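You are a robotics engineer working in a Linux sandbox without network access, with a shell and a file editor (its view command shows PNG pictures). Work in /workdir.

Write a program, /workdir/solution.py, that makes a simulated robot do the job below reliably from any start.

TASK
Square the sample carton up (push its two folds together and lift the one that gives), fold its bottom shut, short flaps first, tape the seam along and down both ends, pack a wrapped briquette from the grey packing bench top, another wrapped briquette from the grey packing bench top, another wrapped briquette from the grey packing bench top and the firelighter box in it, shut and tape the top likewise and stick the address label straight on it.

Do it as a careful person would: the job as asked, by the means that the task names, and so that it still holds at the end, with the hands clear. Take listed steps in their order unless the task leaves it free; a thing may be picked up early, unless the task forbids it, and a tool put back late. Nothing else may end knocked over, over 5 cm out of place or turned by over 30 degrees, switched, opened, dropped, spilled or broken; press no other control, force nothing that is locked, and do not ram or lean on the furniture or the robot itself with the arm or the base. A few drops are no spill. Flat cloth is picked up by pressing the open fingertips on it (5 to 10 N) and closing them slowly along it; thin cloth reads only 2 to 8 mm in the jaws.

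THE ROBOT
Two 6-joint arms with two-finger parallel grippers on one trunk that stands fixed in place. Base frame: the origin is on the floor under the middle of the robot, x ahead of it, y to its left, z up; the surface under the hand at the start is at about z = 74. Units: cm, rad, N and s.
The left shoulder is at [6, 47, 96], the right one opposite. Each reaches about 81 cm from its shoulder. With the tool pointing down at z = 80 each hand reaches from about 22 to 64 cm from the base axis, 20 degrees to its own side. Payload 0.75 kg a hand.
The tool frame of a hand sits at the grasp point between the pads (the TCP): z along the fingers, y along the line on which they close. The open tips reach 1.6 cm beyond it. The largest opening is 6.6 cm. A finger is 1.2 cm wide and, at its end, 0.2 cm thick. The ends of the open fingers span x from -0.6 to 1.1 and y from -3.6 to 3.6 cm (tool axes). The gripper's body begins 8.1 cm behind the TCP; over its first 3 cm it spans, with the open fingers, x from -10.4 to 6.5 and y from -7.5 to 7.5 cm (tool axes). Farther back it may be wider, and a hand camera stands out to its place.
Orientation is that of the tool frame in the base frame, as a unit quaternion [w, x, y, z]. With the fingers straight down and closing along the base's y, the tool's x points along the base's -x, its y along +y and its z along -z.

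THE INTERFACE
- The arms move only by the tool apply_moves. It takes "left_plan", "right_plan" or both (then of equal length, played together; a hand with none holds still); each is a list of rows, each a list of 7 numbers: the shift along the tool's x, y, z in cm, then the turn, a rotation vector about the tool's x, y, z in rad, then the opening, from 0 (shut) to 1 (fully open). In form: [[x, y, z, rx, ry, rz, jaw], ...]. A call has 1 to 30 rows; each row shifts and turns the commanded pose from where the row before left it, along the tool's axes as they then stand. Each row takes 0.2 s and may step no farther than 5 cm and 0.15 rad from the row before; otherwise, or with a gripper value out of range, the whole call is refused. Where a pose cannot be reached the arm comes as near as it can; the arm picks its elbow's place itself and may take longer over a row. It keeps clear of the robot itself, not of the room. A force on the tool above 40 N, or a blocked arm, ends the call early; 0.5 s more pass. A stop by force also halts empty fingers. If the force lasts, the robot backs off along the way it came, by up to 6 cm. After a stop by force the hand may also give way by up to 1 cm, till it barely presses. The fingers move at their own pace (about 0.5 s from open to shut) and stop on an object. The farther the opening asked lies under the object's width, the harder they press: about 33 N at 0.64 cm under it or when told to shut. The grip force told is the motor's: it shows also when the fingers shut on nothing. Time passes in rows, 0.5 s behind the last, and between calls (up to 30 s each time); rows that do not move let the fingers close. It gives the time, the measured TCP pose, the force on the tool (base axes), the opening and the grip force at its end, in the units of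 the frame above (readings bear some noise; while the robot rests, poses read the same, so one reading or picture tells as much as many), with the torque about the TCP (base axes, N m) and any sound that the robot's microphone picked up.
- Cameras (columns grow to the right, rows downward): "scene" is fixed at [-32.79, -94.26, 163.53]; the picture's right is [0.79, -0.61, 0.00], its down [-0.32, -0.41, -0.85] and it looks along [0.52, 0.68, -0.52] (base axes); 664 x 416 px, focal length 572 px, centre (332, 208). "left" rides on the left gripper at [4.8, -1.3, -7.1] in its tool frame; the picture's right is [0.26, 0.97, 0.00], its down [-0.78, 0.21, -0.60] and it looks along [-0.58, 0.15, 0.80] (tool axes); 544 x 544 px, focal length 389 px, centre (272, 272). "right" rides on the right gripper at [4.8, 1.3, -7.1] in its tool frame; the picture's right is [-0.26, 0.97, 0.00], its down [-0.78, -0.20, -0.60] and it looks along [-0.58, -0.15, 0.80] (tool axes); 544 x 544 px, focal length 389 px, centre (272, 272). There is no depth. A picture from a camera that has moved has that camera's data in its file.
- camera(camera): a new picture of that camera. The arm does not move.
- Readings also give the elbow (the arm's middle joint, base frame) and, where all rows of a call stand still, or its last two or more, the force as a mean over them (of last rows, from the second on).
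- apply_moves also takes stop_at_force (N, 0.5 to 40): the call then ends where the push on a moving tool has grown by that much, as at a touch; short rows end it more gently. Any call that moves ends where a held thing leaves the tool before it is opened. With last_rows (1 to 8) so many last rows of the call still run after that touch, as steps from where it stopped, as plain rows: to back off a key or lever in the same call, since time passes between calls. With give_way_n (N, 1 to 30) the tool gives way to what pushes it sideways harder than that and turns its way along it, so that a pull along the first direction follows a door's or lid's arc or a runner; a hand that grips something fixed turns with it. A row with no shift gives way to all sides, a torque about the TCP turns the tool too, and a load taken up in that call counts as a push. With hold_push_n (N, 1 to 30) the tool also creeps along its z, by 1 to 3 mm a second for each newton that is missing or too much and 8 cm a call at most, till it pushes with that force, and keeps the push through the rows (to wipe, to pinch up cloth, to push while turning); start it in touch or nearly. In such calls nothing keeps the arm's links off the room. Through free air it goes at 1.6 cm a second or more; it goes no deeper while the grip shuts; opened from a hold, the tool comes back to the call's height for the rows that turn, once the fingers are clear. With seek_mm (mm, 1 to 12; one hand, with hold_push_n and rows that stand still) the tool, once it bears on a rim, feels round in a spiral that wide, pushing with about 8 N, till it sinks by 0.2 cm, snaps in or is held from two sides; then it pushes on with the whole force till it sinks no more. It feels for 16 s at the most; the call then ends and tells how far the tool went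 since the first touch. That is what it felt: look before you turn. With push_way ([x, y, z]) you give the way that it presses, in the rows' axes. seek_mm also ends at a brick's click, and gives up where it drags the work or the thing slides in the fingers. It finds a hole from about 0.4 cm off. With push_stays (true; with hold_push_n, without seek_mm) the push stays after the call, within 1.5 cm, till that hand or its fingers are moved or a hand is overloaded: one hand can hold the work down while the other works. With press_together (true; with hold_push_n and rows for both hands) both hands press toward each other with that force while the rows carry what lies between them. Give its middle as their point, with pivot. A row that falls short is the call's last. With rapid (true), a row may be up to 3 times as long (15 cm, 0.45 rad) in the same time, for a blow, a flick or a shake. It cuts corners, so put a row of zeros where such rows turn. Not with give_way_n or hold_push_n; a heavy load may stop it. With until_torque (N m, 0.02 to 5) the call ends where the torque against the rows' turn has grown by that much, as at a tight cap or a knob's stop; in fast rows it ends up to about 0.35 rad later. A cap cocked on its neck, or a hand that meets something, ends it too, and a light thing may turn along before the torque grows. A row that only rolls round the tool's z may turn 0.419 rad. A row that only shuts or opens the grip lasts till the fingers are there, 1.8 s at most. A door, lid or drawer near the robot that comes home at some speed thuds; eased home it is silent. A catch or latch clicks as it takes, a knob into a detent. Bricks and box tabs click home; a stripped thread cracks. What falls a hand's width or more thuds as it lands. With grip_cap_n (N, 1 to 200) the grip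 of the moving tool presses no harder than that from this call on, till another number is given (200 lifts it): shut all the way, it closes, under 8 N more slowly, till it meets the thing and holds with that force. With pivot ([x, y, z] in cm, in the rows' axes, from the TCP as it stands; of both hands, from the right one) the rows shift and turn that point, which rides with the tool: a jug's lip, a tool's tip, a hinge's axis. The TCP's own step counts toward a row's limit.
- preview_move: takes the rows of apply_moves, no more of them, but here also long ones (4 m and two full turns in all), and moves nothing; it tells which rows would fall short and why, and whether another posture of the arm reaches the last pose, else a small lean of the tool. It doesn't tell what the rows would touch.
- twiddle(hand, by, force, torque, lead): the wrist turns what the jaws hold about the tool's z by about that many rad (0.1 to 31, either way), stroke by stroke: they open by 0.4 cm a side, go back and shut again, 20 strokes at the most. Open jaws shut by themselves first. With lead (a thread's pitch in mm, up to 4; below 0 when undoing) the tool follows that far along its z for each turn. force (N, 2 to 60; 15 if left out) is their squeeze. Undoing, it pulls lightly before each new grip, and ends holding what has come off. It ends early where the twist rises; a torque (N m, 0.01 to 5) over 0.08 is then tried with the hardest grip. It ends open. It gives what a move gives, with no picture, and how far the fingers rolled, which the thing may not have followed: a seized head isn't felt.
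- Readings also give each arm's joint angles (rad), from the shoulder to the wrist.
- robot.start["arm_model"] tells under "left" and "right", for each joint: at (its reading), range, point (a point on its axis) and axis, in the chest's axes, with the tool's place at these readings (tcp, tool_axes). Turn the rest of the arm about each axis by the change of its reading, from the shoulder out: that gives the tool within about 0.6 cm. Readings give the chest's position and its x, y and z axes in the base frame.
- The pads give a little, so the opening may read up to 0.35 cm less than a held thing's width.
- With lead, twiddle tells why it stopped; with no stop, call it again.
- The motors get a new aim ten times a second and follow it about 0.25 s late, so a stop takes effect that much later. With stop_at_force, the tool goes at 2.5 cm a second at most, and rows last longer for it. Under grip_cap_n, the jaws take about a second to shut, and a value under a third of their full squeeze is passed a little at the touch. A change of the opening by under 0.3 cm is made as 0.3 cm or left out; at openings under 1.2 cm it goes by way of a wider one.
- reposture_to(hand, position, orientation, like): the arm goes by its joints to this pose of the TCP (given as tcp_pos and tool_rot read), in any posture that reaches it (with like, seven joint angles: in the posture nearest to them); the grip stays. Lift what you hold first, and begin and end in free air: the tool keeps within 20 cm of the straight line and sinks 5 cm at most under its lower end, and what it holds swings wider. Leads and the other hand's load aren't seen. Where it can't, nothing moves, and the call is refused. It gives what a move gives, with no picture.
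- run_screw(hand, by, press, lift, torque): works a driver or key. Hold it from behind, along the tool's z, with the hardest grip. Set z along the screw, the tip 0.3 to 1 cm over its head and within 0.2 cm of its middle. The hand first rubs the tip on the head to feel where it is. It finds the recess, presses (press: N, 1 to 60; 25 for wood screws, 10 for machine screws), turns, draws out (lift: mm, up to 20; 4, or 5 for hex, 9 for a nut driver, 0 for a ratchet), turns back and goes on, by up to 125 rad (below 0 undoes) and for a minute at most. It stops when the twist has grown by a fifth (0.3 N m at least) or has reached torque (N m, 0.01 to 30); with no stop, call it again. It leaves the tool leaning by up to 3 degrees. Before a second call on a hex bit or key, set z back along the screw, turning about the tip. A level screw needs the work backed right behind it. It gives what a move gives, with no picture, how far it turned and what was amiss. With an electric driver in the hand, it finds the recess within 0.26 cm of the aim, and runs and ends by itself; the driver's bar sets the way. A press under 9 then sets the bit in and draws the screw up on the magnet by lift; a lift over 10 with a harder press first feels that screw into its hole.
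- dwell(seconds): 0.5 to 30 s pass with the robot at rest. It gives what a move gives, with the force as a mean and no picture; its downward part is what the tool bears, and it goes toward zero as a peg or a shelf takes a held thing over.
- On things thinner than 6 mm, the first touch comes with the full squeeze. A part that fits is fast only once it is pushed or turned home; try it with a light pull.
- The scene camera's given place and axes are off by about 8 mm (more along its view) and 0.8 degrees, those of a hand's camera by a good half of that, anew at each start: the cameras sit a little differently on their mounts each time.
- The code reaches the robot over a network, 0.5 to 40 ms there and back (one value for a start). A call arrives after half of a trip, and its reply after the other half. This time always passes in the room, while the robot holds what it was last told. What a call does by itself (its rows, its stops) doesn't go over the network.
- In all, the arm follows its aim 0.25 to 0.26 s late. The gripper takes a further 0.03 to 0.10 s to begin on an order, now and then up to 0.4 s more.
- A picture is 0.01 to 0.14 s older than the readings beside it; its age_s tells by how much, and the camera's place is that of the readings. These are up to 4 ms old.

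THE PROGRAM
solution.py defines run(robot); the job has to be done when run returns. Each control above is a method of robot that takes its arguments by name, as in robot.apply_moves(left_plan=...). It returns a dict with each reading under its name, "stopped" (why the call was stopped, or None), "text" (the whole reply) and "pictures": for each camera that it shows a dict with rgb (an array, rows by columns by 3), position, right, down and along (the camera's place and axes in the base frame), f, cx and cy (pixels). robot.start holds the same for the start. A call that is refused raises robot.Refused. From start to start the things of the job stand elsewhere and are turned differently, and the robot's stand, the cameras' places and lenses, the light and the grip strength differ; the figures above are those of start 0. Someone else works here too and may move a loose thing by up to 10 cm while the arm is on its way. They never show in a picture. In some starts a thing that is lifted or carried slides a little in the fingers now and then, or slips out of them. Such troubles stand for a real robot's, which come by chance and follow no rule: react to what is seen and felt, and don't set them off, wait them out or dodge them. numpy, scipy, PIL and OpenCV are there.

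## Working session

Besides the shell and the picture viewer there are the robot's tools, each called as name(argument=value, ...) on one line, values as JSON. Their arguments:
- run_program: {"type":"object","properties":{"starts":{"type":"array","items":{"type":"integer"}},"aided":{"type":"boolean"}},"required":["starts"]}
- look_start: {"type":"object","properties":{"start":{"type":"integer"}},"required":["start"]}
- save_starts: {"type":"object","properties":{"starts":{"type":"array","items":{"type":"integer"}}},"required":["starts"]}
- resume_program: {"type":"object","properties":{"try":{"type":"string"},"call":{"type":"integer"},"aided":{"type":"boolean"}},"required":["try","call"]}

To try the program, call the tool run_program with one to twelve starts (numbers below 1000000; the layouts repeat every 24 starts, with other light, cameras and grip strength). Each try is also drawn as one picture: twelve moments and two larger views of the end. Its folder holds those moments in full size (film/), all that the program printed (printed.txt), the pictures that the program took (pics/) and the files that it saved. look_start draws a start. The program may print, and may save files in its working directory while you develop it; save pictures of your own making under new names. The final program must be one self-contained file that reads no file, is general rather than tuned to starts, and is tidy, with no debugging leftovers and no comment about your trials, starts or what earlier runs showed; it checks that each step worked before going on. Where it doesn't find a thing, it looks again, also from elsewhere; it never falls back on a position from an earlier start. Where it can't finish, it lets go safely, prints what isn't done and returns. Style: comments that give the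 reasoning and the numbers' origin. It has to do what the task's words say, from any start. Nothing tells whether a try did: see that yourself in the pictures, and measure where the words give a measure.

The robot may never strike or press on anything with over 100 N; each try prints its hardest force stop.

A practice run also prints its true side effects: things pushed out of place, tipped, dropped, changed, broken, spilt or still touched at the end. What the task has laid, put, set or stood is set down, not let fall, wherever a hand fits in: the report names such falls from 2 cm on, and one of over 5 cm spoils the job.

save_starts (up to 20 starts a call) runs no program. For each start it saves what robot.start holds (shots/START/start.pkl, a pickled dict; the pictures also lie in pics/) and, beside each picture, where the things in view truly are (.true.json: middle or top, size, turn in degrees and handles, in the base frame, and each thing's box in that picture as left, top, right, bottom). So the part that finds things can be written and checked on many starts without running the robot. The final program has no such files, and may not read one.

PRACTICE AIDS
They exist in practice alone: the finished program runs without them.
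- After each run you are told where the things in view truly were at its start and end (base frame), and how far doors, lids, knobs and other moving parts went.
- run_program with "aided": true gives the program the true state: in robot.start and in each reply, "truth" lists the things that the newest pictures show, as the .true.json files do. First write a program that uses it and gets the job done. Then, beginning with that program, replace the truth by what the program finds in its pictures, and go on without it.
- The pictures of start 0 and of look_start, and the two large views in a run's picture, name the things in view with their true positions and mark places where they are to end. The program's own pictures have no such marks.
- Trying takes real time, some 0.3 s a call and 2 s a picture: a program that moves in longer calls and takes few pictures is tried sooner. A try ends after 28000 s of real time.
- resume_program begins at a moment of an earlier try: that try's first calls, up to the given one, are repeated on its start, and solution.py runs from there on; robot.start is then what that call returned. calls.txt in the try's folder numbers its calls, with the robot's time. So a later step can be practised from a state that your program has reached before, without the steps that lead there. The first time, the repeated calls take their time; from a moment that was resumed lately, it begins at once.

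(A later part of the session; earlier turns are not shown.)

```bash
cd /workdir; cat src2/c_bot.py src2/d_things.py
```

```text
# ----------------------------------------------------------------------------------------------
# Both arms: checked moves among the known things
# ----------------------------------------------------------------------------------------------

# The robot's own plate (front edge and top triangulated from hand pictures), the arms' feet on
# it, and the camera pole.
PLATE = 17.7
ROBOT_BODY = [block(Pose(), (-30, -62, 70), (PLATE, 62, 83.6)),
              block(Pose(), (-2, 39, 83), (14, 55, 93)), block(Pose(), (-2, -55, 83), (14, -39, 93)),
              block(Pose(), (1, 42, 93), (11, 52, 101)), block(Pose(), (1, -52, 93), (11, -42, 101)),
              block(Pose(), (-30, -8, 83), (-6, 8, 170))]


class Mover:
    def __init__(self, robot):
        self.robot, self.reply = robot, robot.start
        self.arms = {hand: Arm(hand) for hand in HANDS}
        self.world = {"bench": [block(Pose(), (0, -150, 0), (150, 150, BENCH))], "robot": ROBOT_BODY}
        self.heard = ""  # the sounds of the last move
        self.slack = 0  # how much less room than usual will do, once a step has failed
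        self.random = np.random.default_rng(0)

    # -- readings

    def joints(self, hand):
        return np.delete(np.array(self.reply[hand + "_joint angles"], float), 2)

    def where(self, hand):
        return self.arms[hand].tool(self.joints(hand))

    def aim(self, hand):
        return self.arms[hand].tool()

    def opening(self, hand):
        return self.reply[hand + "_finger_gap"]

    # -- commands

    def settle(self, hand, q=None, push=np.zeros(6)):
        """Send the arm to q (or where it is) by an absolute command, so that its aim is known."""
        arm = self.arms[hand]
        q = self.joints(hand) if q is None else q
        command = q - arm.sag(q, push)
        pose = arm.tool(command, true=False)
        x, y, z, w = Rotation.from_matrix(pose.R).as_quat()
        with contextlib.suppress(self.robot.Refused):  # then it is as near there as it can come
            self.reply = self.robot.reposture_to(hand=hand, position=pose.p.tolist(),
                                                 orientation=[w, x, y, z],
                                                 like=np.insert(command, 2, 0).tolist())
        arm.q, arm.push, arm.sent, arm.trend = q, push, pose, np.zeros(6)

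    def play(self, paths, rest=0):
        """Run {hand: (joint rows, gaps, pushes)} and then `rest` still rows."""
        first, count = 0, max(len(path[0]) for path in paths.values()) + rest
        self.heard = ""
        while first < count:
            plans = {}
            for hand, (Q, gaps, pushes) in paths.items():
                arm, rows = self.arms[hand], []
                for i in np.minimum(np.arange(first, min(first + 30, count)), len(Q) - 1):
                    arm.trend = np.clip(arm.trend + (Q[i] - arm.q) / .003, -1, 1)
                    arm.q, arm.gap, arm.push = Q[i], float(gaps[i]), pushes[i]
                    command = arm.q - arm.sag(arm.q, arm.push) + DEAD_BAND * arm.trend
                    pose = arm.tool(command, true=False)
                    row, arm.sent = arm.sent.inv() @ pose, pose
                    rows.append([*row.p.tolist(), *rotvec(row.R).tolist(), arm.gap / OPEN])
                plans[hand + "_plan"] = rows
            self.reply = self.robot.apply_moves(**plans)
            self.heard += str(self.reply.get("heard", ""))
            if self.reply["stopped"]:
                for hand, arm in self.arms.items():  # a stop makes both aim where they stand
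                    arm.q, arm.push = self.joints(hand), np.zeros(6)
                    arm.sent = arm.tool(arm.q - arm.sag(arm.q), true=False)
                raise Trouble(self.reply["stopped"])
            # The robot gives up on a row that rolls a nearly straight wrist. Going there by the
            # joints gets past it.
            short = [re.search(r"\d+", str(note)) for key, note in self.reply.items()
                     if "out of reach" in key]
            first += int(short[0].group()) + 1 if short else 30
            for hand, (Q, _, pushes) in paths.items() if short else ():
                i = min(first, len(Q)) - 1
                self.settle(hand, Q[i], pushes[i])

    def aims(self, hand, way):
        """A way may be a pose, an aim or a list of them; a gap holds till the next is given."""
        gap, full = self.arms[hand].gap, []
        for point in way if isinstance(way, list) else [way]:
            point = copy.copy(point) if isinstance(point, Aim) else Aim(point)
            gap = point.gap = gap if point.gap is None else point.gap
            full.append(point)
        return full

    def go(self, step=2.0, turn=0.1, rest=0, **ways):
        """Move in straight lines through the given aims, `step` cm and `turn` rad a row."""
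        for hand, way in ways.items():
            ways[hand] = self.aims(hand, self.aim(hand)) + self.aims(hand, way)
            ways[hand][0].push = self.arms[hand].push
        paths, cuts = {}, 1
        for hand, (P, R, gaps, pushes) in interpolate(ways, step, turn).items():
            Q = self.arms[hand].solve(P, R, self.arms[hand].q[3])
            if joint_room(Q[1:]) < -0.2:
                raise Trouble(f"the {hand} arm cannot reach along its way")
            paths[hand] = np.clip(Q, JOINT_LOW + .01, JOINT_HIGH - .01), gaps, pushes
            cuts = np.maximum(cuts, np.ceil(np.abs(np.diff(Q, axis=0)).max(1) / .2))
        times = np.r_[0, np.cumsum(cuts)]  # no joint is to turn by more than 0.2 rad in a row
        self.play({hand: [interp1d(times, column, axis=0)(np.arange(1, times[-1] + 1))
                          for column in path] for hand, path in paths.items()}, rest)

    def grip(self, hand, gap):
        arm = self.arms[hand]
        self.play({hand: ([arm.q], [gap], [arm.push])}, rest=3)
        return self.opening(hand)

    def lag(self, hand):
        return self.aim(hand).p - self.where(hand).p

    def needed_force(self, hand, most):
        """The force that the hand should be told to exert, to make good most of its lag."""
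        arm = self.arms[hand]
        give = [arm.tool(arm.q + arm.sag(arm.q) - arm.sag(arm.q, np.r_[newton, 0, 0, 0])).p - arm.tool().p
                for newton in (X, Y, Z)]
        # 0.15 cm/N is added, so that friction does not call for much force where the arm is stiff.
        force = arm.push[:3] + .8 * np.linalg.solve(give + .15 * np.eye(3), self.lag(hand))
        return force * most / max(norm(force), most)

    # -- planning

    def hull(self, hand, Q=None, gaps=None):
        arm = self.arms[hand]
        gaps = self.opening(hand) if gaps is None or len(arm.load) else gaps
        return arm.spheres(arm.q if Q is None else Q, gaps)

    def clearance(self, hull, other=None, touch=(), poke=(), ignore=()):
        """For each row, the room round an arm.

        Fingers and load may meet the things in `touch`, the fingertips alone those in `poke`.
        """
        centres, radii = hull
        room, n = np.full(len(centres), 99.0), np.arange(len(radii))
        for name, boxes in self.world.items():
            if name not in ignore:
                part = ((n >= FINGERS) & (n < ARM) if name in touch else
                        (n != 0) & (n != len(FINGER)) if name in poke else n)
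                wide = radii + 1.7 * (name == "robot") * (n < ARM)  # it keeps that far from itself
                room = np.minimum(room, (box_distance(centres[:, part], boxes) - wide[part]).min(1))
        if other is not None:
            apart = norm(centres[:, :, None] - other[0][:, None]) - radii[:, None] - other[1]
            room = np.minimum(room, apart.min((1, 2)) - 1)  # the robot keeps about 1 cm itself
        return room

    def rate(self, ways, beat=-99.0, **kinds):
        """Least room (cm) along ways that are played together, and the joint angles along them.

        A joint's room counts as 1 cm for each 0.05 rad. Of equally good postures the one nearer
        to the present one wins. Ways that cannot `beat` a given room are not looked at in full.
        """
        rows = interpolate({hand: self.aims(hand, way) for hand, way in ways.items()}, 2.5, .2)
        room, paths = 99.0, {}
        for hand, (P, R, *_) in rows.items():
            arm = self.arms[hand]
            both = [arm.solve(P, R, flip=flip) for flip in (1, -1)]
            paths[hand] = max(both, key=lambda Q: min(joint_room(Q), .2) - .003 * norm(Q[0] - arm.q))
            room = min(room, 20 * joint_room(paths[hand]), wrist_room(paths[hand]))
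        other = None
        for hand, Q in paths.items():
            if room > beat:
                hull = self.hull(hand, Q, rows[hand][2])
                room, other = min(room, self.clearance(hull, other, **kinds).min()), hull
        return room, paths

    def roomiest(self, options, make, enough=1.5, need=0.0, **kinds):
        """The first option whose ways, make(*option), have enough room, or else the roomiest.

        Gives the room and the option, which is None if none has what is needed.
        """
        most, best = need, None
        for option in options:
            room = self.rate(make(*option), beat=most, **kinds)[0]
            if room > most:
                most, best = room, option
            if room >= enough:
                break
        return most, best

    def choose(self, what, options, make, enough=1.5, need=0.0, **kinds):
        best = self.roomiest(options, make, enough, need - self.slack, **kinds)[1]
        if best is None:
            raise Trouble(f"there is no room to {what}")
        return best

    def plan(self, what, options, make, *limits, **kinds):
        return make(*self.choose(what, options, make, *limits, **kinds))

    @contextlib.contextmanager
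    def keeping_out(self, *boxes):
        self.world["kept free"] = list(boxes)
        try:
            yield
        finally:
            del self.world["kept free"]

    def choose_pair(self, what, options, make, enough=1.5, need=0.0, **kinds):
        """An option for each hand's way, make(hand, *option), such that the two go together."""
        options = list(options)
        good = [sorted(options, key=lambda o: -min(enough, self.rate({hand: make(hand, *o)}, need,
                                                                     **kinds)[0]))[:5]
                for hand in HANDS]
        pair = self.choose(what, product(*good),
                           lambda *two: {hand: make(hand, *o) for hand, o in zip(HANDS, two)},
                           enough, need, **kinds)
        return dict(zip(HANDS, pair))

    def route(self, hand, goal, gap, margin):
        """Postures from here to the goal, joined by clear straight lines in joint space."""
        arm, other = self.arms[hand], self.hull(OTHER[hand])
        start = arm.q
        ends = np.array([start, goal])
        tight = self.clearance(self.hull(hand, ends, gap), other) - .15
        steepest = min(-sin(arm.steepest), *arm.chain(ends)[1][:, 2, 2] - .05) - .001

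        def clear(a, b):
            Q = np.linspace(a, b, int(norm((b - a) * vec(55, 55, 45, 18, 25, 14)) / 2) + 2)
            # The robot is given poses, so it cannot be told to roll a straight wrist.
            if np.abs(Q[:, 4]).min() < .15 and abs(b[3] - a[3]) > abs(b[4] - a[4]) + .05:
                return False
            if arm.chain(Q)[1][:, 2, 2].min() < steepest:
                return False
            # Near its ends a route need only be as clear as they are.
            need = np.minimum(margin, (tight + 4 * norm(Q[:, None] - ends)).min(1))
            return bool((self.clearance(self.hull(hand, Q, gap), other) >= need).all())

        if clear(start, goal):
            return [start, goal]
        trees = [[start]], [[goal]]  # each entry is a route from that tree's root
        for n in range(500):
            # Detours begin small and lean upward (shoulder back), where the free air is.
            spread = min(1, .15 + n / 100)
            via = start + self.random.uniform() * (goal - start)
            via += spread * self.random.normal((0, -.4, -.2, 0, 0, 0), (.4, .35, .4, .8, .7, .8))
            via = np.clip(via, JOINT_LOW + vec(1.2, .5, .5, .1, .1, .1), JOINT_HIGH - .1)
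            joined = []
            for tree in trees:
                for branch in sorted(tree, key=lambda b: norm(b[-1] - via) + .2 * len(b))[:2]:
                    if clear(branch[-1], via):
                        tree.append(branch + [via])
                        joined.append(branch)
                        break
            if len(joined) == 2:
                points, k = joined[0] + [via] + joined[1][::-1], 1
                while k < len(points) - 1:
                    if clear(points[k - 1], points[k + 1]):
                        del points[k]
                    else:
                        k += 1
                return points
        return None

    def travel(self, hand, goal, gap=None):
        """Go through free air to a posture, easing in and out so that the arm does not swing."""
        arm = self.arms[hand]
        gap = arm.gap if gap is None else gap
        margin = 4.5 if len(arm.load) else 2.5  # a load may have turned in the fingers
        route, rows = partial(self.route, hand, goal, max(gap, self.opening(hand))), []
        points = route(margin) or route(1)
        if not points:
            raise Trouble(f"the {hand} arm finds no clear way")
            P, R = arm.chain(np.linspace(a, b, 21))[:2]
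            turn = Rotation.from_matrix(R[:-1].transpose(0, 2, 1) @ R[1:]).magnitude().max()
            n = max(20 * norm(np.diff(P, axis=0)).max() / 4, 20 * turn / .125,
                    np.abs(b - a).max() / .15)  # within a row's 5 cm and 0.15 rad
            steps = np.r_[.4, np.ones(math.ceil(max(n - .8, 0))), .4]
            rows += [a + (b - a) * t for t in np.cumsum(steps) / steps.sum()]
        self.play({hand: (rows, [gap] * len(rows), np.zeros((len(rows), 6)))})
        if np.abs(self.joints(hand) - goal).max() > .05:
            self.settle(hand, goal)

    def retreat(self, hand):
        """Draw a hand straight out of a tight place, the way that gains most room."""
        here, other = self.aim(hand), self.hull(OTHER[hand])
        if self.clearance(self.hull(hand), other)[0] < 1:
            def gain(shift):
                path = self.arms[hand].solve(here.p + np.outer((.2, .5, 1), shift),
                                             np.array([here.R] * 3), self.arms[hand].q[3])
                room = self.clearance(self.hull(hand, path), other)
                return np.minimum(room, 2).sum() + min(0, 200 * joint_room(path))

            ways = [-here.z, Z, Z - here.z, self.arms[hand].shoulder - here.p] + [Z + heading(b) for b in range(0, 360, 60)]
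            self.go(**{hand: here + max(5 * unit(ways), key=gain)})

    def park(self, hand):
        self.retreat(hand)
        self.travel(hand, vec(.25, -.3, 1.75, 0, 1.65, 0))  # high up, before its own shoulder

    def begin(self, ways):
        """Bring the hands to the first poses of their ways. An idle hand makes way."""
        paths = self.rate(ways, beat=99)[1]

        def room(hand):
            path = paths[hand] if len(ways) == 1 else paths[hand][0]
            return self.clearance(self.hull(hand, path), self.hull(OTHER[hand]), ignore=self.world).min()

        for n, hand in enumerate(sorted(ways, key=room, reverse=True)):
            if n == 0 and room(hand) < 4 and not self.arms[OTHER[hand]].push.any():
                self.park(OTHER[hand])
            self.retreat(hand)
            self.travel(hand, paths[hand][0], self.aims(hand, ways[hand])[0].gap)

    def follow(self, ways, **how):
        self.begin(ways)
        self.go(**{hand: way[1:] for hand, way in ways.items()}, **how)

    def wait(self, seconds):
        self.reply = self.robot.dwell(seconds=seconds)


# ----------------------------------------------------------------------------------------------
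# The things of the job. Their sizes were measured in calibrated hand pictures.
# ----------------------------------------------------------------------------------------------

LENGTH, WIDTH, BOARD = 22.0, 15.0, 0.3  # the carton's inside, and its card
LONG_HINGE, SHORT_HINGE = 5.1, 4.7  # from the middle of the walls to the flaps' creases
LID = 5.25  # and to the outside of the shut flaps
FLAP = 7.55
BOTTOM, TOP = -1, 1


class Carton:
    """x runs along the seams, z toward the top, from the middle. Walls 0 and 2 are the long ones.

    As the flat carton lies, wall 0 is on the bench and x points to the left fold.
    """

    def __init__(self, pose, skew):
        self.pose, self.skew = pose, skew  # skew: degrees between the walls at the two folds
        self.flaps = {end: np.zeros(4) for end in (BOTTOM, TOP)}  # degrees inward

    def wall(self, i):
        """The frame in the middle of a wall's inner face (y inward), and its half sizes."""
        a, b = LENGTH / 2 * X, WIDTH / 2 * heading(180 - self.skew)
        middle, along = ((-b, a), (a, b), (b, -a), (-a, -b))[i]
        frame = self.pose @ Pose(middle, axes(Z, x=along))
        return frame, norm(along), SHORT_HINGE if i % 2 else LONG_HINGE

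    def flap(self, end, i, degrees=None):
        """The frame on a flap's crease: z out along the flap, y to its inner side."""
        frame, _, hinge = self.wall(i)
        a = self.flaps[end][i] if degrees is None else degrees
        return frame @ Pose(end * hinge * Z, axes((0, sin(a), end * cos(a)), x=end * X))

    def panels(self):
        boxes = []
        for i in range(4):
            frame, half, hinge = self.wall(i)
            boxes.append(block(frame, (-half, -BOARD, -hinge), (half, 0, hinge)))
            boxes += [block(self.flap(end, i), (BOARD - half, -BOARD, 0), (half - BOARD, 0, FLAP))
                      for end in (BOTTOM, TOP)]
        return boxes

    def points(self):
        grid = vec(*product(np.linspace(-1, 1, 5), [0], (-1, 0, 1)))
        return np.vstack([frame @ (half * grid) for frame, half in self.panels()])

    def at(self, pose):
        other = copy.deepcopy(self)
        other.pose = pose
        return other

    def moved(self, shift, degrees):
        return self.at(Pose(self.pose.p + shift, about(Z, degrees) @ self.pose.R))

    def skewed(self, skew):
        """Lying on a wall, its middle rises with the skew."""
        other = self.at(self.pose + (not self.up) * WIDTH / 2 * (sin(skew) - sin(self.skew)) * Z)
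        other.skew = skew
        return other

    @property
    def up(self):
        """The end that is uppermost, or 0 while the carton lies on a wall."""
        return round(self.pose.z[2])

    @property
    def lid(self):
        """The upright frame in the middle of the upper end's seam, once that is shut."""
        return Pose(self.pose.p + LID * Z, axes(Z, x=self.pose.x))
```

```bash
cd /workdir; cat src2/e_view.py src2/f_find.py
```

```text
# ----------------------------------------------------------------------------------------------
# Pictures: colour classes, a coarse search from above, and a fine fit of outlines
# ----------------------------------------------------------------------------------------------

# Corners of a finger as its own camera sees it (tool frame, y outward from the pad).
FINGER_OUTLINE = vec((-.4, 0, 1.7), (.9, 0, 1.7), (.9, .4, 1.7), (3.2, .4, -4.3), (3.2, 3, -4.3),
                     (3.2, 4.5, -7), (-3, 4.5, -9), (-3, .3, -4.3), (-3, .3, -9), (3, .3, -7.5))
RING = np.array([heading(a) for a in range(0, 360, 20)])


def ramp(value, low, high):
    return np.clip((value - low) / (high - low), 0, 1)


def blurred(picture):
    return cv2.GaussianBlur(picture, (0, 0), 2.5)


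# Colour classes, from the logarithms of red over blue (warm), of red over green (red) and of the
# brightness (light), each counted from the grey bench's. Ratios do not change with shade or
# exposure. Warm and red measure 0.55 and 0.2 on card, 1.3 and 0.45 on tape, 1.7 and 0.75 on the
# firelighter box, 1.1 and 1.0 on the gun's plastic.
COLOURS = {
    "warmth": lambda warm, red, light: warm + red,
    "warm": lambda warm, red, light: ramp(warm, .2, .42),
    "pale": lambda warm, red, light: ramp(warm, .42, .2),
    "card": lambda warm, red, light: ramp(warm, .2, .42) * ramp(warm, 1.1, .85),
    "orange": lambda warm, red, light: ramp(warm, .8, 1.05) * ramp(warm - red, .3, .5),
    "red": lambda warm, red, light: ramp(red, .3, .7) * ramp(warm - red, .65, .35),
    "solid": lambda warm, red, light: np.minimum(ramp(warm, .15, .45) + ramp(light, .1, -1.5), 1),
    "printed": lambda warm, red, light: ramp(blurred(abs(light - blurred(light))), .02, .08),
    "light": lambda warm, red, light: np.clip(light, -1, 1.2),
}


class View:
    """A picture from a hand's camera, and which part of it the robot itself leaves free."""

    def __init__(self, picture, arm, q, gap, other):
        self.arm, self.q, self.gap, self.other = arm, q, gap, other
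        self.f, self.centre = picture["f"], vec(picture["cx"], picture["cy"]) - .5
        self.rgb = cv2.GaussianBlur(picture["rgb"].astype(np.float32), (0, 0), .7)
        self.kinds = {}
        self.place()
        self.mask()

    def place(self):
        self.pose = self.arm.tool(self.q) @ self.arm.camera

    def mask(self, load=True):
        parts = [self.arm.tool(self.q) @ ((FINGER_OUTLINE + self.gap / 2 * Y) * vec(1, side, 1))
                 for side in (1, -1)]
        for centre, radius in zip(self.other[0][0, :None if load else ARM], self.other[1] + .6):
            if (centre - self.pose.p) @ self.pose.z > radius + .5:
                parts.append(Pose(centre, axes(centre - self.pose.p, self.pose.x)) @ (radius * RING))
        self.free = 1 - cv2.dilate(self.covered(parts), np.ones((17, 17), np.uint8))

    def leave_out_right_of(self, y):
        """Mask the rays that pass over a line across the bench."""
        rows, columns = np.indices(self.free.shape)
        rays = np.dstack([columns - self.centre[0], rows - self.centre[1], 0 * rows + self.f])
        self.free[rays @ (np.cross(X, vec(0, y, BENCH) - self.pose.p) @ self.pose.R) < 0] = 0

    def project(self, points):
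        local = (points - self.pose.p) @ self.pose.R
        return self.centre + self.f * local[..., :2] / np.maximum(local[..., 2:], .5)

    def sees(self, point):
        column, row = self.project(point).astype(int)
        return 0 <= min(row, column) and max(row, column) < len(self.free) and self.free[row, column]

    def tones(self):
        red, green, blue = np.log(self.rgb + 6).transpose(2, 0, 1)  # 6 tames the grain in the dark
        return np.array([red - blue, red - green, green])

    def kind(self, colour):
        if colour not in self.kinds:
            warm, red, light = self.tones()
            light -= np.median(light[self.free > 0])  # the cameras expose each picture anew
            self.kinds[colour] = np.float32(
                COLOURS[colour](warm - self.arm.cast[0], red - self.arm.cast[1], light))
        return self.kinds[colour]

    def sample(self, colour, pixels):
        """The colour class at a 2-d array of pixels, and whether they are free."""
        pixels = np.float32(pixels)
        return (cv2.remap(self.kind(colour), pixels, None, cv2.INTER_LINEAR),
                cv2.remap(self.free, pixels, None, cv2.INTER_NEAREST) > 0)

    def covered(self, solids):
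        """The pixels that convex solids cover."""
        pixels = np.zeros(self.rgb.shape[:2], np.uint8)
        for solid in solids:
            cv2.fillConvexPoly(pixels, cv2.convexHull(np.int32(self.project(solid).round())), 1)
        return pixels

    def outline(self, solids, colour, reach):
        """Look, within `reach` pixels of the outline of convex solids, for where a colour ends.

        Gives points of the outline as mixes of the solids' corners, their outward normals, the
        edge's place along these, and the number of points at which it was looked for.
        """
        corners, first, mixes, normals = self.project(np.vstack(solids)), 0, [], []
        for solid in solids:
            own = np.float32(corners[first:first + len(solid)])
            a = first + cv2.convexHull(own, returnPoints=False)[:, 0]
            b, first = np.roll(a, -1), first + len(solid)
            if ((solid - self.pose.p) @ self.pose.z).min() > 1:
                ends = np.r_[0, np.cumsum(norm(corners[b] - corners[a]))]
                k, t = np.divmod(np.interp(np.arange(4, ends[-1], 8), ends, range(len(ends))), 1)
                a, b, pick = a[k.astype(int)], b[k.astype(int)], np.eye(len(corners))
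                mixes += list(pick[a] + t[:, None] * (pick[b] - pick[a]))
                normals += list(unit(corners[b] - corners[a])[:, ::-1] * (1, -1))
        mixes, normals = np.array(mixes + [np.zeros(len(corners))]), vec(*normals, (0, 0))
        steps = np.arange(-reach - 3, reach + 3.1, .5)
        lines = (mixes @ corners)[:, None] + steps[:, None] * normals[:, None]
        value, free = self.sample(colour, lines)
        inside = cv2.remap(self.covered(solids), np.float32(lines), None, cv2.INTER_NEAREST)
        sought = (free[:, abs(steps) <= 3].all(1) & ~inside[:, abs(steps - 4) <= 2].any(1)
                  & ((mixes @ np.vstack(solids))[:, 0] > 18.5))  # the robot's plate hides the rest
        drop = -gaussian_filter1d(value, 2, order=1) * minimum_filter1d(free, 13)
        best = (drop * (1 - .4 * abs(steps) / reach)).argmax(1)
        found = sought & (drop.max(1) > .06)  # a sharp, full step drops by 0.2
        places = (lines[np.arange(len(best)), best] * normals).sum(1)
        return mixes[found], normals[found], places[found], sought.sum()


def fit(views, shape, colour, guess, spread, reaches=(24, 16, 10, 6, 4)):
    """Fit the numbers of shape(numbers), a list of convex solids, to its outlines in the views.

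    Gauss-Newton with Cauchy weights; `spread` tells how far each number may be from its guess.
    Also gives the share of the outline that was found in place, and the numbers' uncertainty.
    """
    moved, each = np.zeros(len(guess)), np.eye(len(guess))
    for reach in reaches:
        solids = shape(guess + moved * spread)
        edges = [view.outline(solids, colour, reach) for view in views]

        def misses(change):
            corners = np.vstack(shape(guess + (moved + change) * spread))
            return np.concatenate([(view.project(mixes @ corners) * normals).sum(1) - places
                                   for view, (mixes, normals, places, _) in zip(views, edges)])

        miss, step = misses(0), 0 * moved
        slopes = np.column_stack([(misses(.01 * e) - miss) / .01 for e in each])
        for width in np.linspace(reach, reach / 5, 8):
            # Neighbouring points err alike, so each counts as good to a few pixels only.
            weighted = slopes.T / (1 + ((miss + slopes @ step) / width) ** 2) / (1 + reach / 3) ** 2
            spreads = np.linalg.inv(weighted @ slopes + each)
            step = -spreads @ (weighted @ miss + moved)
        moved = moved + step
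    share = (abs(misses(0)) < 2).sum() / (10 + sum(edge[3] for edge in edges))
    return guess + moved * spread, share, spread * np.sqrt(np.diag(spreads))


# The bench as a map with cells of 0.5 cm.
CELL = .5
MAP = np.stack(np.meshgrid(np.arange(10, 85, CELL), np.arange(-70, 95, CELL), 0, indexing="ij"),
               -1)[:, :, 0]


def from_above(views, colour, z, unseen=.25):
    """The map of a colour class at height z, each cell mainly from the nearest camera."""
    total, weight = unseen * 1e-9, 1e-9
    for view in views:
        value, free = view.sample(colour, view.project(MAP + z * Z))
        near = free * (MAP[..., 0] > 18) * (30 / norm(MAP + z * Z - view.pose.p)) ** 12
        total, weight = total + near * value, weight + near
    return np.float32(total / weight)


def search(layers, bearings, allowed=1.0):
    """Where a pattern fits best. Gives its score (1 at most), place and bearing.

    Each layer is a map and a pattern(u, v), which is 1 where the map should be high, -1 where
    it should be low and else 0, in the thing's own axes.
    """
    u, v = np.meshgrid(*[np.arange(-26, 26.1, CELL)] * 2, indexing="ij")
    best = (-9, MAP[0, 0], 0)
    for b in bearings:
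        score = 0
        for plan, pattern in layers:
            signs = pattern(u * cos(b) + v * sin(b), v * cos(b) - u * sin(b))
            kernel = (signs > 0) / (signs > 0).sum() - (signs < 0) / (signs < 0).sum()
            score = score + cv2.filter2D(plan, -1, np.float32(kernel)) * allowed / len(layers)
        if score.max() > best[0]:
            best = score.max(), MAP[np.unravel_index(score.argmax(), score.shape)], b
    return best


def patch(half_u, half_v, rim, at=(0, 0), rounded=0.0):
    """The pattern of a rectangle, grown by `rounded`, within a rim of another colour."""
    def pattern(u, v):
        out = np.hypot(np.maximum(abs(u - at[0]) - half_u, 0), np.maximum(abs(v - at[1]) - half_v, 0))
        return 2 * (out <= rounded) - (out < rounded + rim)
    return pattern


def corners_of(box):
    return box[0] @ (box[1] * vec(*product((-1, 1), repeat=3)))


def flat_carton(x, y, degrees):
    return Carton(Pose((x, y, BENCH + .56), axes(heading(degrees - 90), y=Z)), 2)


def find_flat_carton(views):
    # The carton is always laid out across the bench, with its top flaps away from the packer.
    score, p, b = search([(from_above(views, "card", BENCH + 1), patch(18.5, 12.65, 2.5))],
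                         range(30, 151, 3))
    if score < .45:
        raise Trouble("the flat carton is not to be seen")
    return vec(p[0], p[1], b)


def calibrate(arms, views, guess):
    """Fit both arms' errors, and the flat carton's place, to the carton's outlines.

    The spreads are those that the task gives for the cameras' mounts; those of the joints and
    shoulders are what such fits find.
    """
    spread = np.r_[np.radians([1, .3, .3, 3, 1.5, 2.5]), .5, .5, .25, [.006] * 3, [.5] * 3]

    def shape(numbers):
        for arm, own in zip(arms, numbers[3:].reshape(-1, 15)):
            arm.offset, arm.shift = own[:6], own[6:9]
            arm.camera = Pose(arm.mount.p + own[12:], rot(own[9:12]) @ arm.mount.R)
        for view in views:
            view.place()
        return [corners_of(box) for box in flat_carton(*numbers[:3]).panels()]

    numbers, share, _ = fit(views, shape, "warm", np.r_[guess, np.zeros(15 * len(arms))],
                            np.r_[3, 3, 6, np.tile(spread, len(arms))],
                            (60, 45, 30, 20, 12, 8, 5, 4))
    if share < .6:
        shape(0 * numbers)
        raise Trouble("the pictures of the flat carton do not agree")
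    for view in views:
        view.mask()
    return flat_carton(*numbers[:3])


def fit_carton(views, guess):
    """The carton's place, skew and upper flaps, from a near guess; and the share of outline found."""
    def carton(numbers):
        new = guess.moved(vec(*numbers[:2], 0), numbers[2]).skewed(guess.skew + numbers[3])
        if new.up:
            new.flaps[new.up] += numbers[4:]
        return new

    loose = np.where(guess.flaps[guess.up or TOP] == 90, .1, (15, 8, 15, 8))  # 90 is held shut
    skew = .1 if guess.skew < 3 or guess.up == TOP else 3 if guess.up else 10
    numbers, share, _ = fit(views, lambda n: [corners_of(box) for box in carton(n).panels()], "warm",
                            np.zeros(8), np.r_[2, 2, 8, skew, loose])
    numbers[4:] *= loose > 1
    return carton(numbers), share


def shows_tape(views, carton):
    """How well the ends of the bottom's tape are seen where this carton would have them.

    Nothing else tells which way up it stands: the outline is the same.
    """
    def seen(view):
        wall = np.sign((view.pose.p - carton.pose.p) @ carton.pose.x) * (LENGTH / 2 + BOARD)
        points = vec(*product([wall], (-1, 0, 1), (1.5 - LID, 3 - LID)))
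        return np.multiply(*view.sample("orange", view.project(carton.pose @ points[None]))).mean()

    return max(map(seen, views))


def swing_flaps(views, guess):
    """Swing each upper flap to where the carton covers most card and least else in the views."""
    carton = copy.deepcopy(guess)
    worths = [view.free * (view.kind("card") - 3 * view.kind("pale")) for view in views]

    def worth(i, degrees):
        carton.flaps[carton.up][i] = degrees
        solids = [corners_of(box) for box in carton.panels()]
        # A flap in full view sweeps some 300 pixels a degree; a hidden one stays as guessed.
        return (sum(each[view.covered(solids) > 0].sum() for view, each in zip(views, worths))
                - 40 * abs(degrees - guess.flaps[carton.up][i]))

    for i in (0, 2, 1, 3, 0, 2) if carton.up else ():
        angles = [guess.flaps[carton.up][i], *range(-60 if i % 2 == 0 else -12, 85, 6)]
        carton.flaps[carton.up][i] = max(angles, key=partial(worth, i))
    return carton


def place_carton(views, guess):
    """Shift and turn a guess, by up to 14 cm and 40 degrees, till most of it looks like card."""
    shifts = vec(*product(np.arange(-14, 15), np.arange(-14, 15), [0]))
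    best = -1, guess
    for degrees in range(-40, 41, 5):
        points = guess.moved(0, degrees).points()[None] + shifts[:, None]
        seen = [view.sample("warm", view.project(points)) for view in views]
        score = sum(np.where(free, value, .8).mean(1) for value, free in seen)
        if score.max() > best[0]:
            best = score.max(), guess.moved(shifts[score.argmax()], degrees)
    return best[1]


class Kind:
    """How a kind of thing is found, and the room it takes, in its own frame at height z.

    marks: (colour, height, pattern) for the search; solids, colour: for the fit of its outline;
    boxes: pairs of opposite corners, while it lies; spheres, width: while it is in the jaws;
    tilt: its frame's turn out of the level.
    """

    def __init__(self, z, marks, bearings, solids, colour, boxes=(), spheres=(), width=0.0,
                 tilt=Pose()):
        self.z, self.marks, self.bearings, self.tilt = z, marks, bearings, tilt
        self.solids, self.colour, self.boxes = solids, colour, boxes
        self.spheres, self.width = vec(*spheres), width

    def blocks(self, pose):
        return [block(pose, *corners) for corners in self.boxes]

    def refine(self, views, p, degrees):
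        def pose(numbers):
            return flat(numbers, numbers[2], self.z) @ self.tilt

        views = sorted(views, key=lambda view: not view.sees(p) or norm(view.pose.p - p) / 999)[:4]
        numbers, share, _ = fit(views, lambda n: [pose(n) @ solid for solid in self.solids],
                                self.colour, vec(p[0], p[1], degrees), vec(1, 1, 8), (12, 8, 5, 4))
        return pose(numbers), share

    def likeliest(self, views, allowed):
        """The merit (2 at most) of the best match, the place where the search had it, and its pose."""
        layers = [(from_above(views, colour, z), pattern) for colour, z, pattern in self.marks]
        matches = []
        for bearings in np.array_split(self.bearings, 2):  # the search may have it end for end
            score, p, degrees = search(layers, bearings, allowed)
            pose, share = self.refine(views, p + self.z * Z, degrees)
            matches.append((score + share * (score > .36 and share > .25), p, pose))
        return max(matches, key=lambda match: match[0])

    def find(self, views, allowed):
        for _ in range(4):
            merit, p, pose = self.likeliest(views, allowed)
            if merit > .8:
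                return pose
            allowed = allowed & (norm(MAP - p) > 4)
        return None


def brick(low, high):
    return corners_of(block(Pose(), low, high))


BRIQUETTE = Kind(BENCH + 1.9, [("card", 76.4, patch(4.6, 1.6, 1.5)), ("solid", 76, patch(6, 1.9, 1.5))],
                 range(0, 180, 10),
                 [np.vstack([r * RING[:, ::-1] + u * X
                             for u, r in ((-5.9, 1.4), (-4.7, 1.9), (4.7, 1.9), (5.9, 1.4))])],
                 "solid", [((-6, -1.9, -1.9), (6, 1.9, 1.9))],
                 [(u, 0, 0, 1.9) for u in np.linspace(-4.1, 4.1, 4)], 3.64)
# The box has a dark stripe down one side of its top, which looks like shade; the rest is fitted.
FIRELIGHTERS = Kind(BENCH + 1.5, [("orange", 77, patch(4.5, 1.7, 1.5, (0, .8))), ("printed", 77, patch(4.5, 2.5, 2))],
                    range(0, 360, 10),
                    [vec(*[(u, v, w) for u in (-4.5, 4.5)
                           for v, w in ((-.95, 1.5), (2.5, 1.5), (2.5, -1.5), (.6, -1.5))])],
                    "orange", [((-4.5, -2.5, -1.5), (4.5, 2.5, 1.5))],
                    [(u, v, 0, 1.5) for u in (-3, -1, 1, 3) for v in (-1, 1)], 4.92)
# The gun lies on its side: x runs from the handle's middle to the head, y toward the tape roll.
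TAPE_GUN = Kind(BENCH + 2.9, [("red", 78, patch(6.3, 1.1, 1.5, (.3, 0))),
                              ("red", 79.3, patch(0, 0, 1.5, (13.2, 2.5), 3.75))],
                range(-180, 180, 6),
                [brick((-5.75, -.95, -1.55), (7, .95, 1.55)), 3.63 * RING + vec(12.95, 2.7, 2.4)],
                "red", [((-6, -1.2, -2), (8, 1.2, 2)), ((7.8, -3, -2.9), (18.6, 7.8, 2.9)),
                        ((17, -4.9, -2.9), (24.3, 2, 2.6))],
                [*[(u, 0, 0, 2.3) for u in (-4, -1, 2)],
                 *[(13.3 + 2.6 * u, 2.4 + 2.6 * v, 0, 3.6) for u, v, _ in RING[::3]],
                 *[(u, v, w, 1.4) for u, v in ((23, -3.6), (21, -1.5), (19.5, -3)) for w in (-1.6, 1.6)]],
                2.16)
GUN_ROLL = np.vstack([5.5 * RING + vec(12.95, 2.7, w) for w in (-2.4, 2.4)])
GUN_SOLIDS = [np.vstack([GUN_ROLL] + [1.15 * RING + vec(23.1, -3.7, w) for w in (-2.4, 2.4)]),
              TAPE_GUN.solids[0]]  # the tape from the roll to the roller, and the handle


def resting(gun):
    """A pose of the gun, raised or lowered till it touches the bench."""
    return gun + (BENCH - (gun @ np.vstack(GUN_SOLIDS + [(13, 2, -2.9)]))[:, 2].min()) * Z


def fallen_gun(roll, pitch):
    """The gun as it may lie after a fall: on either side, or on edge with its handle's end down."""
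    tilt = Pose(R=about(Y, -pitch) @ about(X, roll))
    z, tape = resting(tilt).p[2], tilt @ GUN_ROLL
    marks = [("red", z + 1, patch(6, 1.3, 1.5)),
             ("warm", z + tape[:, 2].mean() + 2, patch(*.45 * np.ptp(tape, 0)[:2], 2, tape.mean(0)))]
    return Kind(z, marks, range(-180, 180, 6), GUN_SOLIDS, "warm", tilt=tilt)


FALLEN_GUNS = [fallen_gun(0, 0), fallen_gun(90, 7), fallen_gun(180, 0), fallen_gun(-90, 22)]
# The label lies on its dark feeder, and its -x end stands out over the feeder's front.
LABEL = Kind(BENCH + 7.5, [("light", 81.5, patch(5.7, 3.8, 2))], range(-85, 86, 6),
             [brick((-5.7, -3.8, -.02), (5.7, 3.8, 0))],
             "light", [((-3.5, -6, -7.5), (8.5, 6, 0)), ((-5.7, -3.8, -.3), (0, 3.8, .1))],
             [(u, v, w, 2) for u, w in ((-1.5, -1.5), (3, -4.5)) for v in (-2, 2)])
STUCK_LABEL = Kind(BENCH + 2 * LID, [("pale", BENCH + 2 * LID, patch(5.7, 3.8, 1))], range(0, 180, 6),
                   LABEL.solids, "pale")
GOODS = ["first briquette", "second briquette", "third briquette", "firelighter box"]
KINDS = {"tape gun": TAPE_GUN, "label": LABEL, GOODS[3]: FIRELIGHTERS,
         **dict.fromkeys(GOODS[:3], BRIQUETTE)}


def fit_held_gun(view, tool, in_hand):
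    """The gun's pose in the tool frame, from the outline of its tape roll, roller and handle.

    Between the pads it can slide and turn in their plane, and twist a little. Gives None if it has
    turned too far.
    """
    def pose(numbers):
        return Pose((numbers[0], 0, numbers[1]), about(Z, numbers[3]) @ about(Y, numbers[2])) @ in_hand

    numbers, share, _ = fit([view], lambda n: [tool @ pose(n) @ solid for solid in GUN_SOLIDS],
                            "warm", np.zeros(4), vec(.7, .5, 6, 3), (40, 24, 16, 10, 6, 4))
    return pose(numbers) if share > .35 and abs(numbers[2]) < 8 else None


def taped(views, lid):
    """Whether tape lies over the whole seam, and from its ends at least 3.5 cm down the walls.

    Its gloss can wash out its colour, so it is only asked to differ from the card beside it.
    """
    faces = [(Z, np.outer(np.linspace(-10, 10, 20), X))]
    faces += [(side * X, side * (LENGTH / 2 + BOARD) * X - np.outer(np.linspace(1.2, 3.5, 6), Z))
              for side in (-1, 1)]
    across = vec(-.9, -.3, .3, .9, -6, -5, 5, 6)[:, None, None] * Y
    for normal, line in faces:
        points, found = lid @ (line + across), np.zeros(len(line), bool)
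        for view in views:
            warmth, free = view.sample("warmth", view.project(points))
            if unit(view.pose.p - points[0, 0]) @ lid.R @ normal > .15 and free[4:].any():
                found |= free[:4].all(0) & (abs(warmth[:4].mean(0) - np.median(warmth[4:][free[4:]])) > .12)
        if found.mean() < .8:
            return False
    return True


def away_from(boxes, distance, z=BENCH + 1):
    """The cells of the map that are at least so far from the boxes."""
    return box_distance(MAP + z * Z, boxes) > distance


def find_room(views):
    """The bench's front edge, the map's cells where things may lie, and the fixed things."""
    # A wooden bench with other work adjoins on the right, and a wall 119 cm to the left of that.
    wood = np.median(from_above(views, "warm", BENCH, 1)[36:90], axis=0)
    right = MAP[0, max(range(20, 130), key=lambda k: 2 * wood[k - 8:k].sum() - wood[k:k + 30].sum()), 1]
    along = MAP[0, :, 1] - right
    light = from_above(views, "light", BENCH, 0)
    rise = np.roll(light, -2, axis=0) - np.roll(light, 2, axis=0)
    edge = np.median(rise[20:52, abs(along - 50) < 50], axis=1)  # the floor before it is dark
    front = MAP[20 + edge.argmax(), 0, 0] + .5 if edge.max() > .3 else 18.0
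    # The leaflet is 42 cm wide and leans back by 28 degrees from a bright, straight foot.
    _, p, degrees = search([(ramp(rise, .1, .3), patch(.8, 21, 2))], range(-16, 17, 2),
                           (abs(MAP[..., 0] - front - 41) < 14) & (abs(along - 65) < 35))
    foot = flat(p, degrees)
    usable = (abs(along - 60) < 58) & away_from([block(foot, (0, -30, 0), (50, 30, 9))], 1.5)
    return front, usable, {
        "leaflet": [block(foot @ Pose(R=about(Y, 28)), (0, -22, 0), (16, 22, 30.5))],
        "room": [block(Pose(), (0, -150, 0), (150, right - 2, 90)),
                 block(Pose(), (-50, right + 118, 0), (150, 150, 250)),
                 block(Pose(), (front + 59, -150, 0), (150, 150, 250))]}
```

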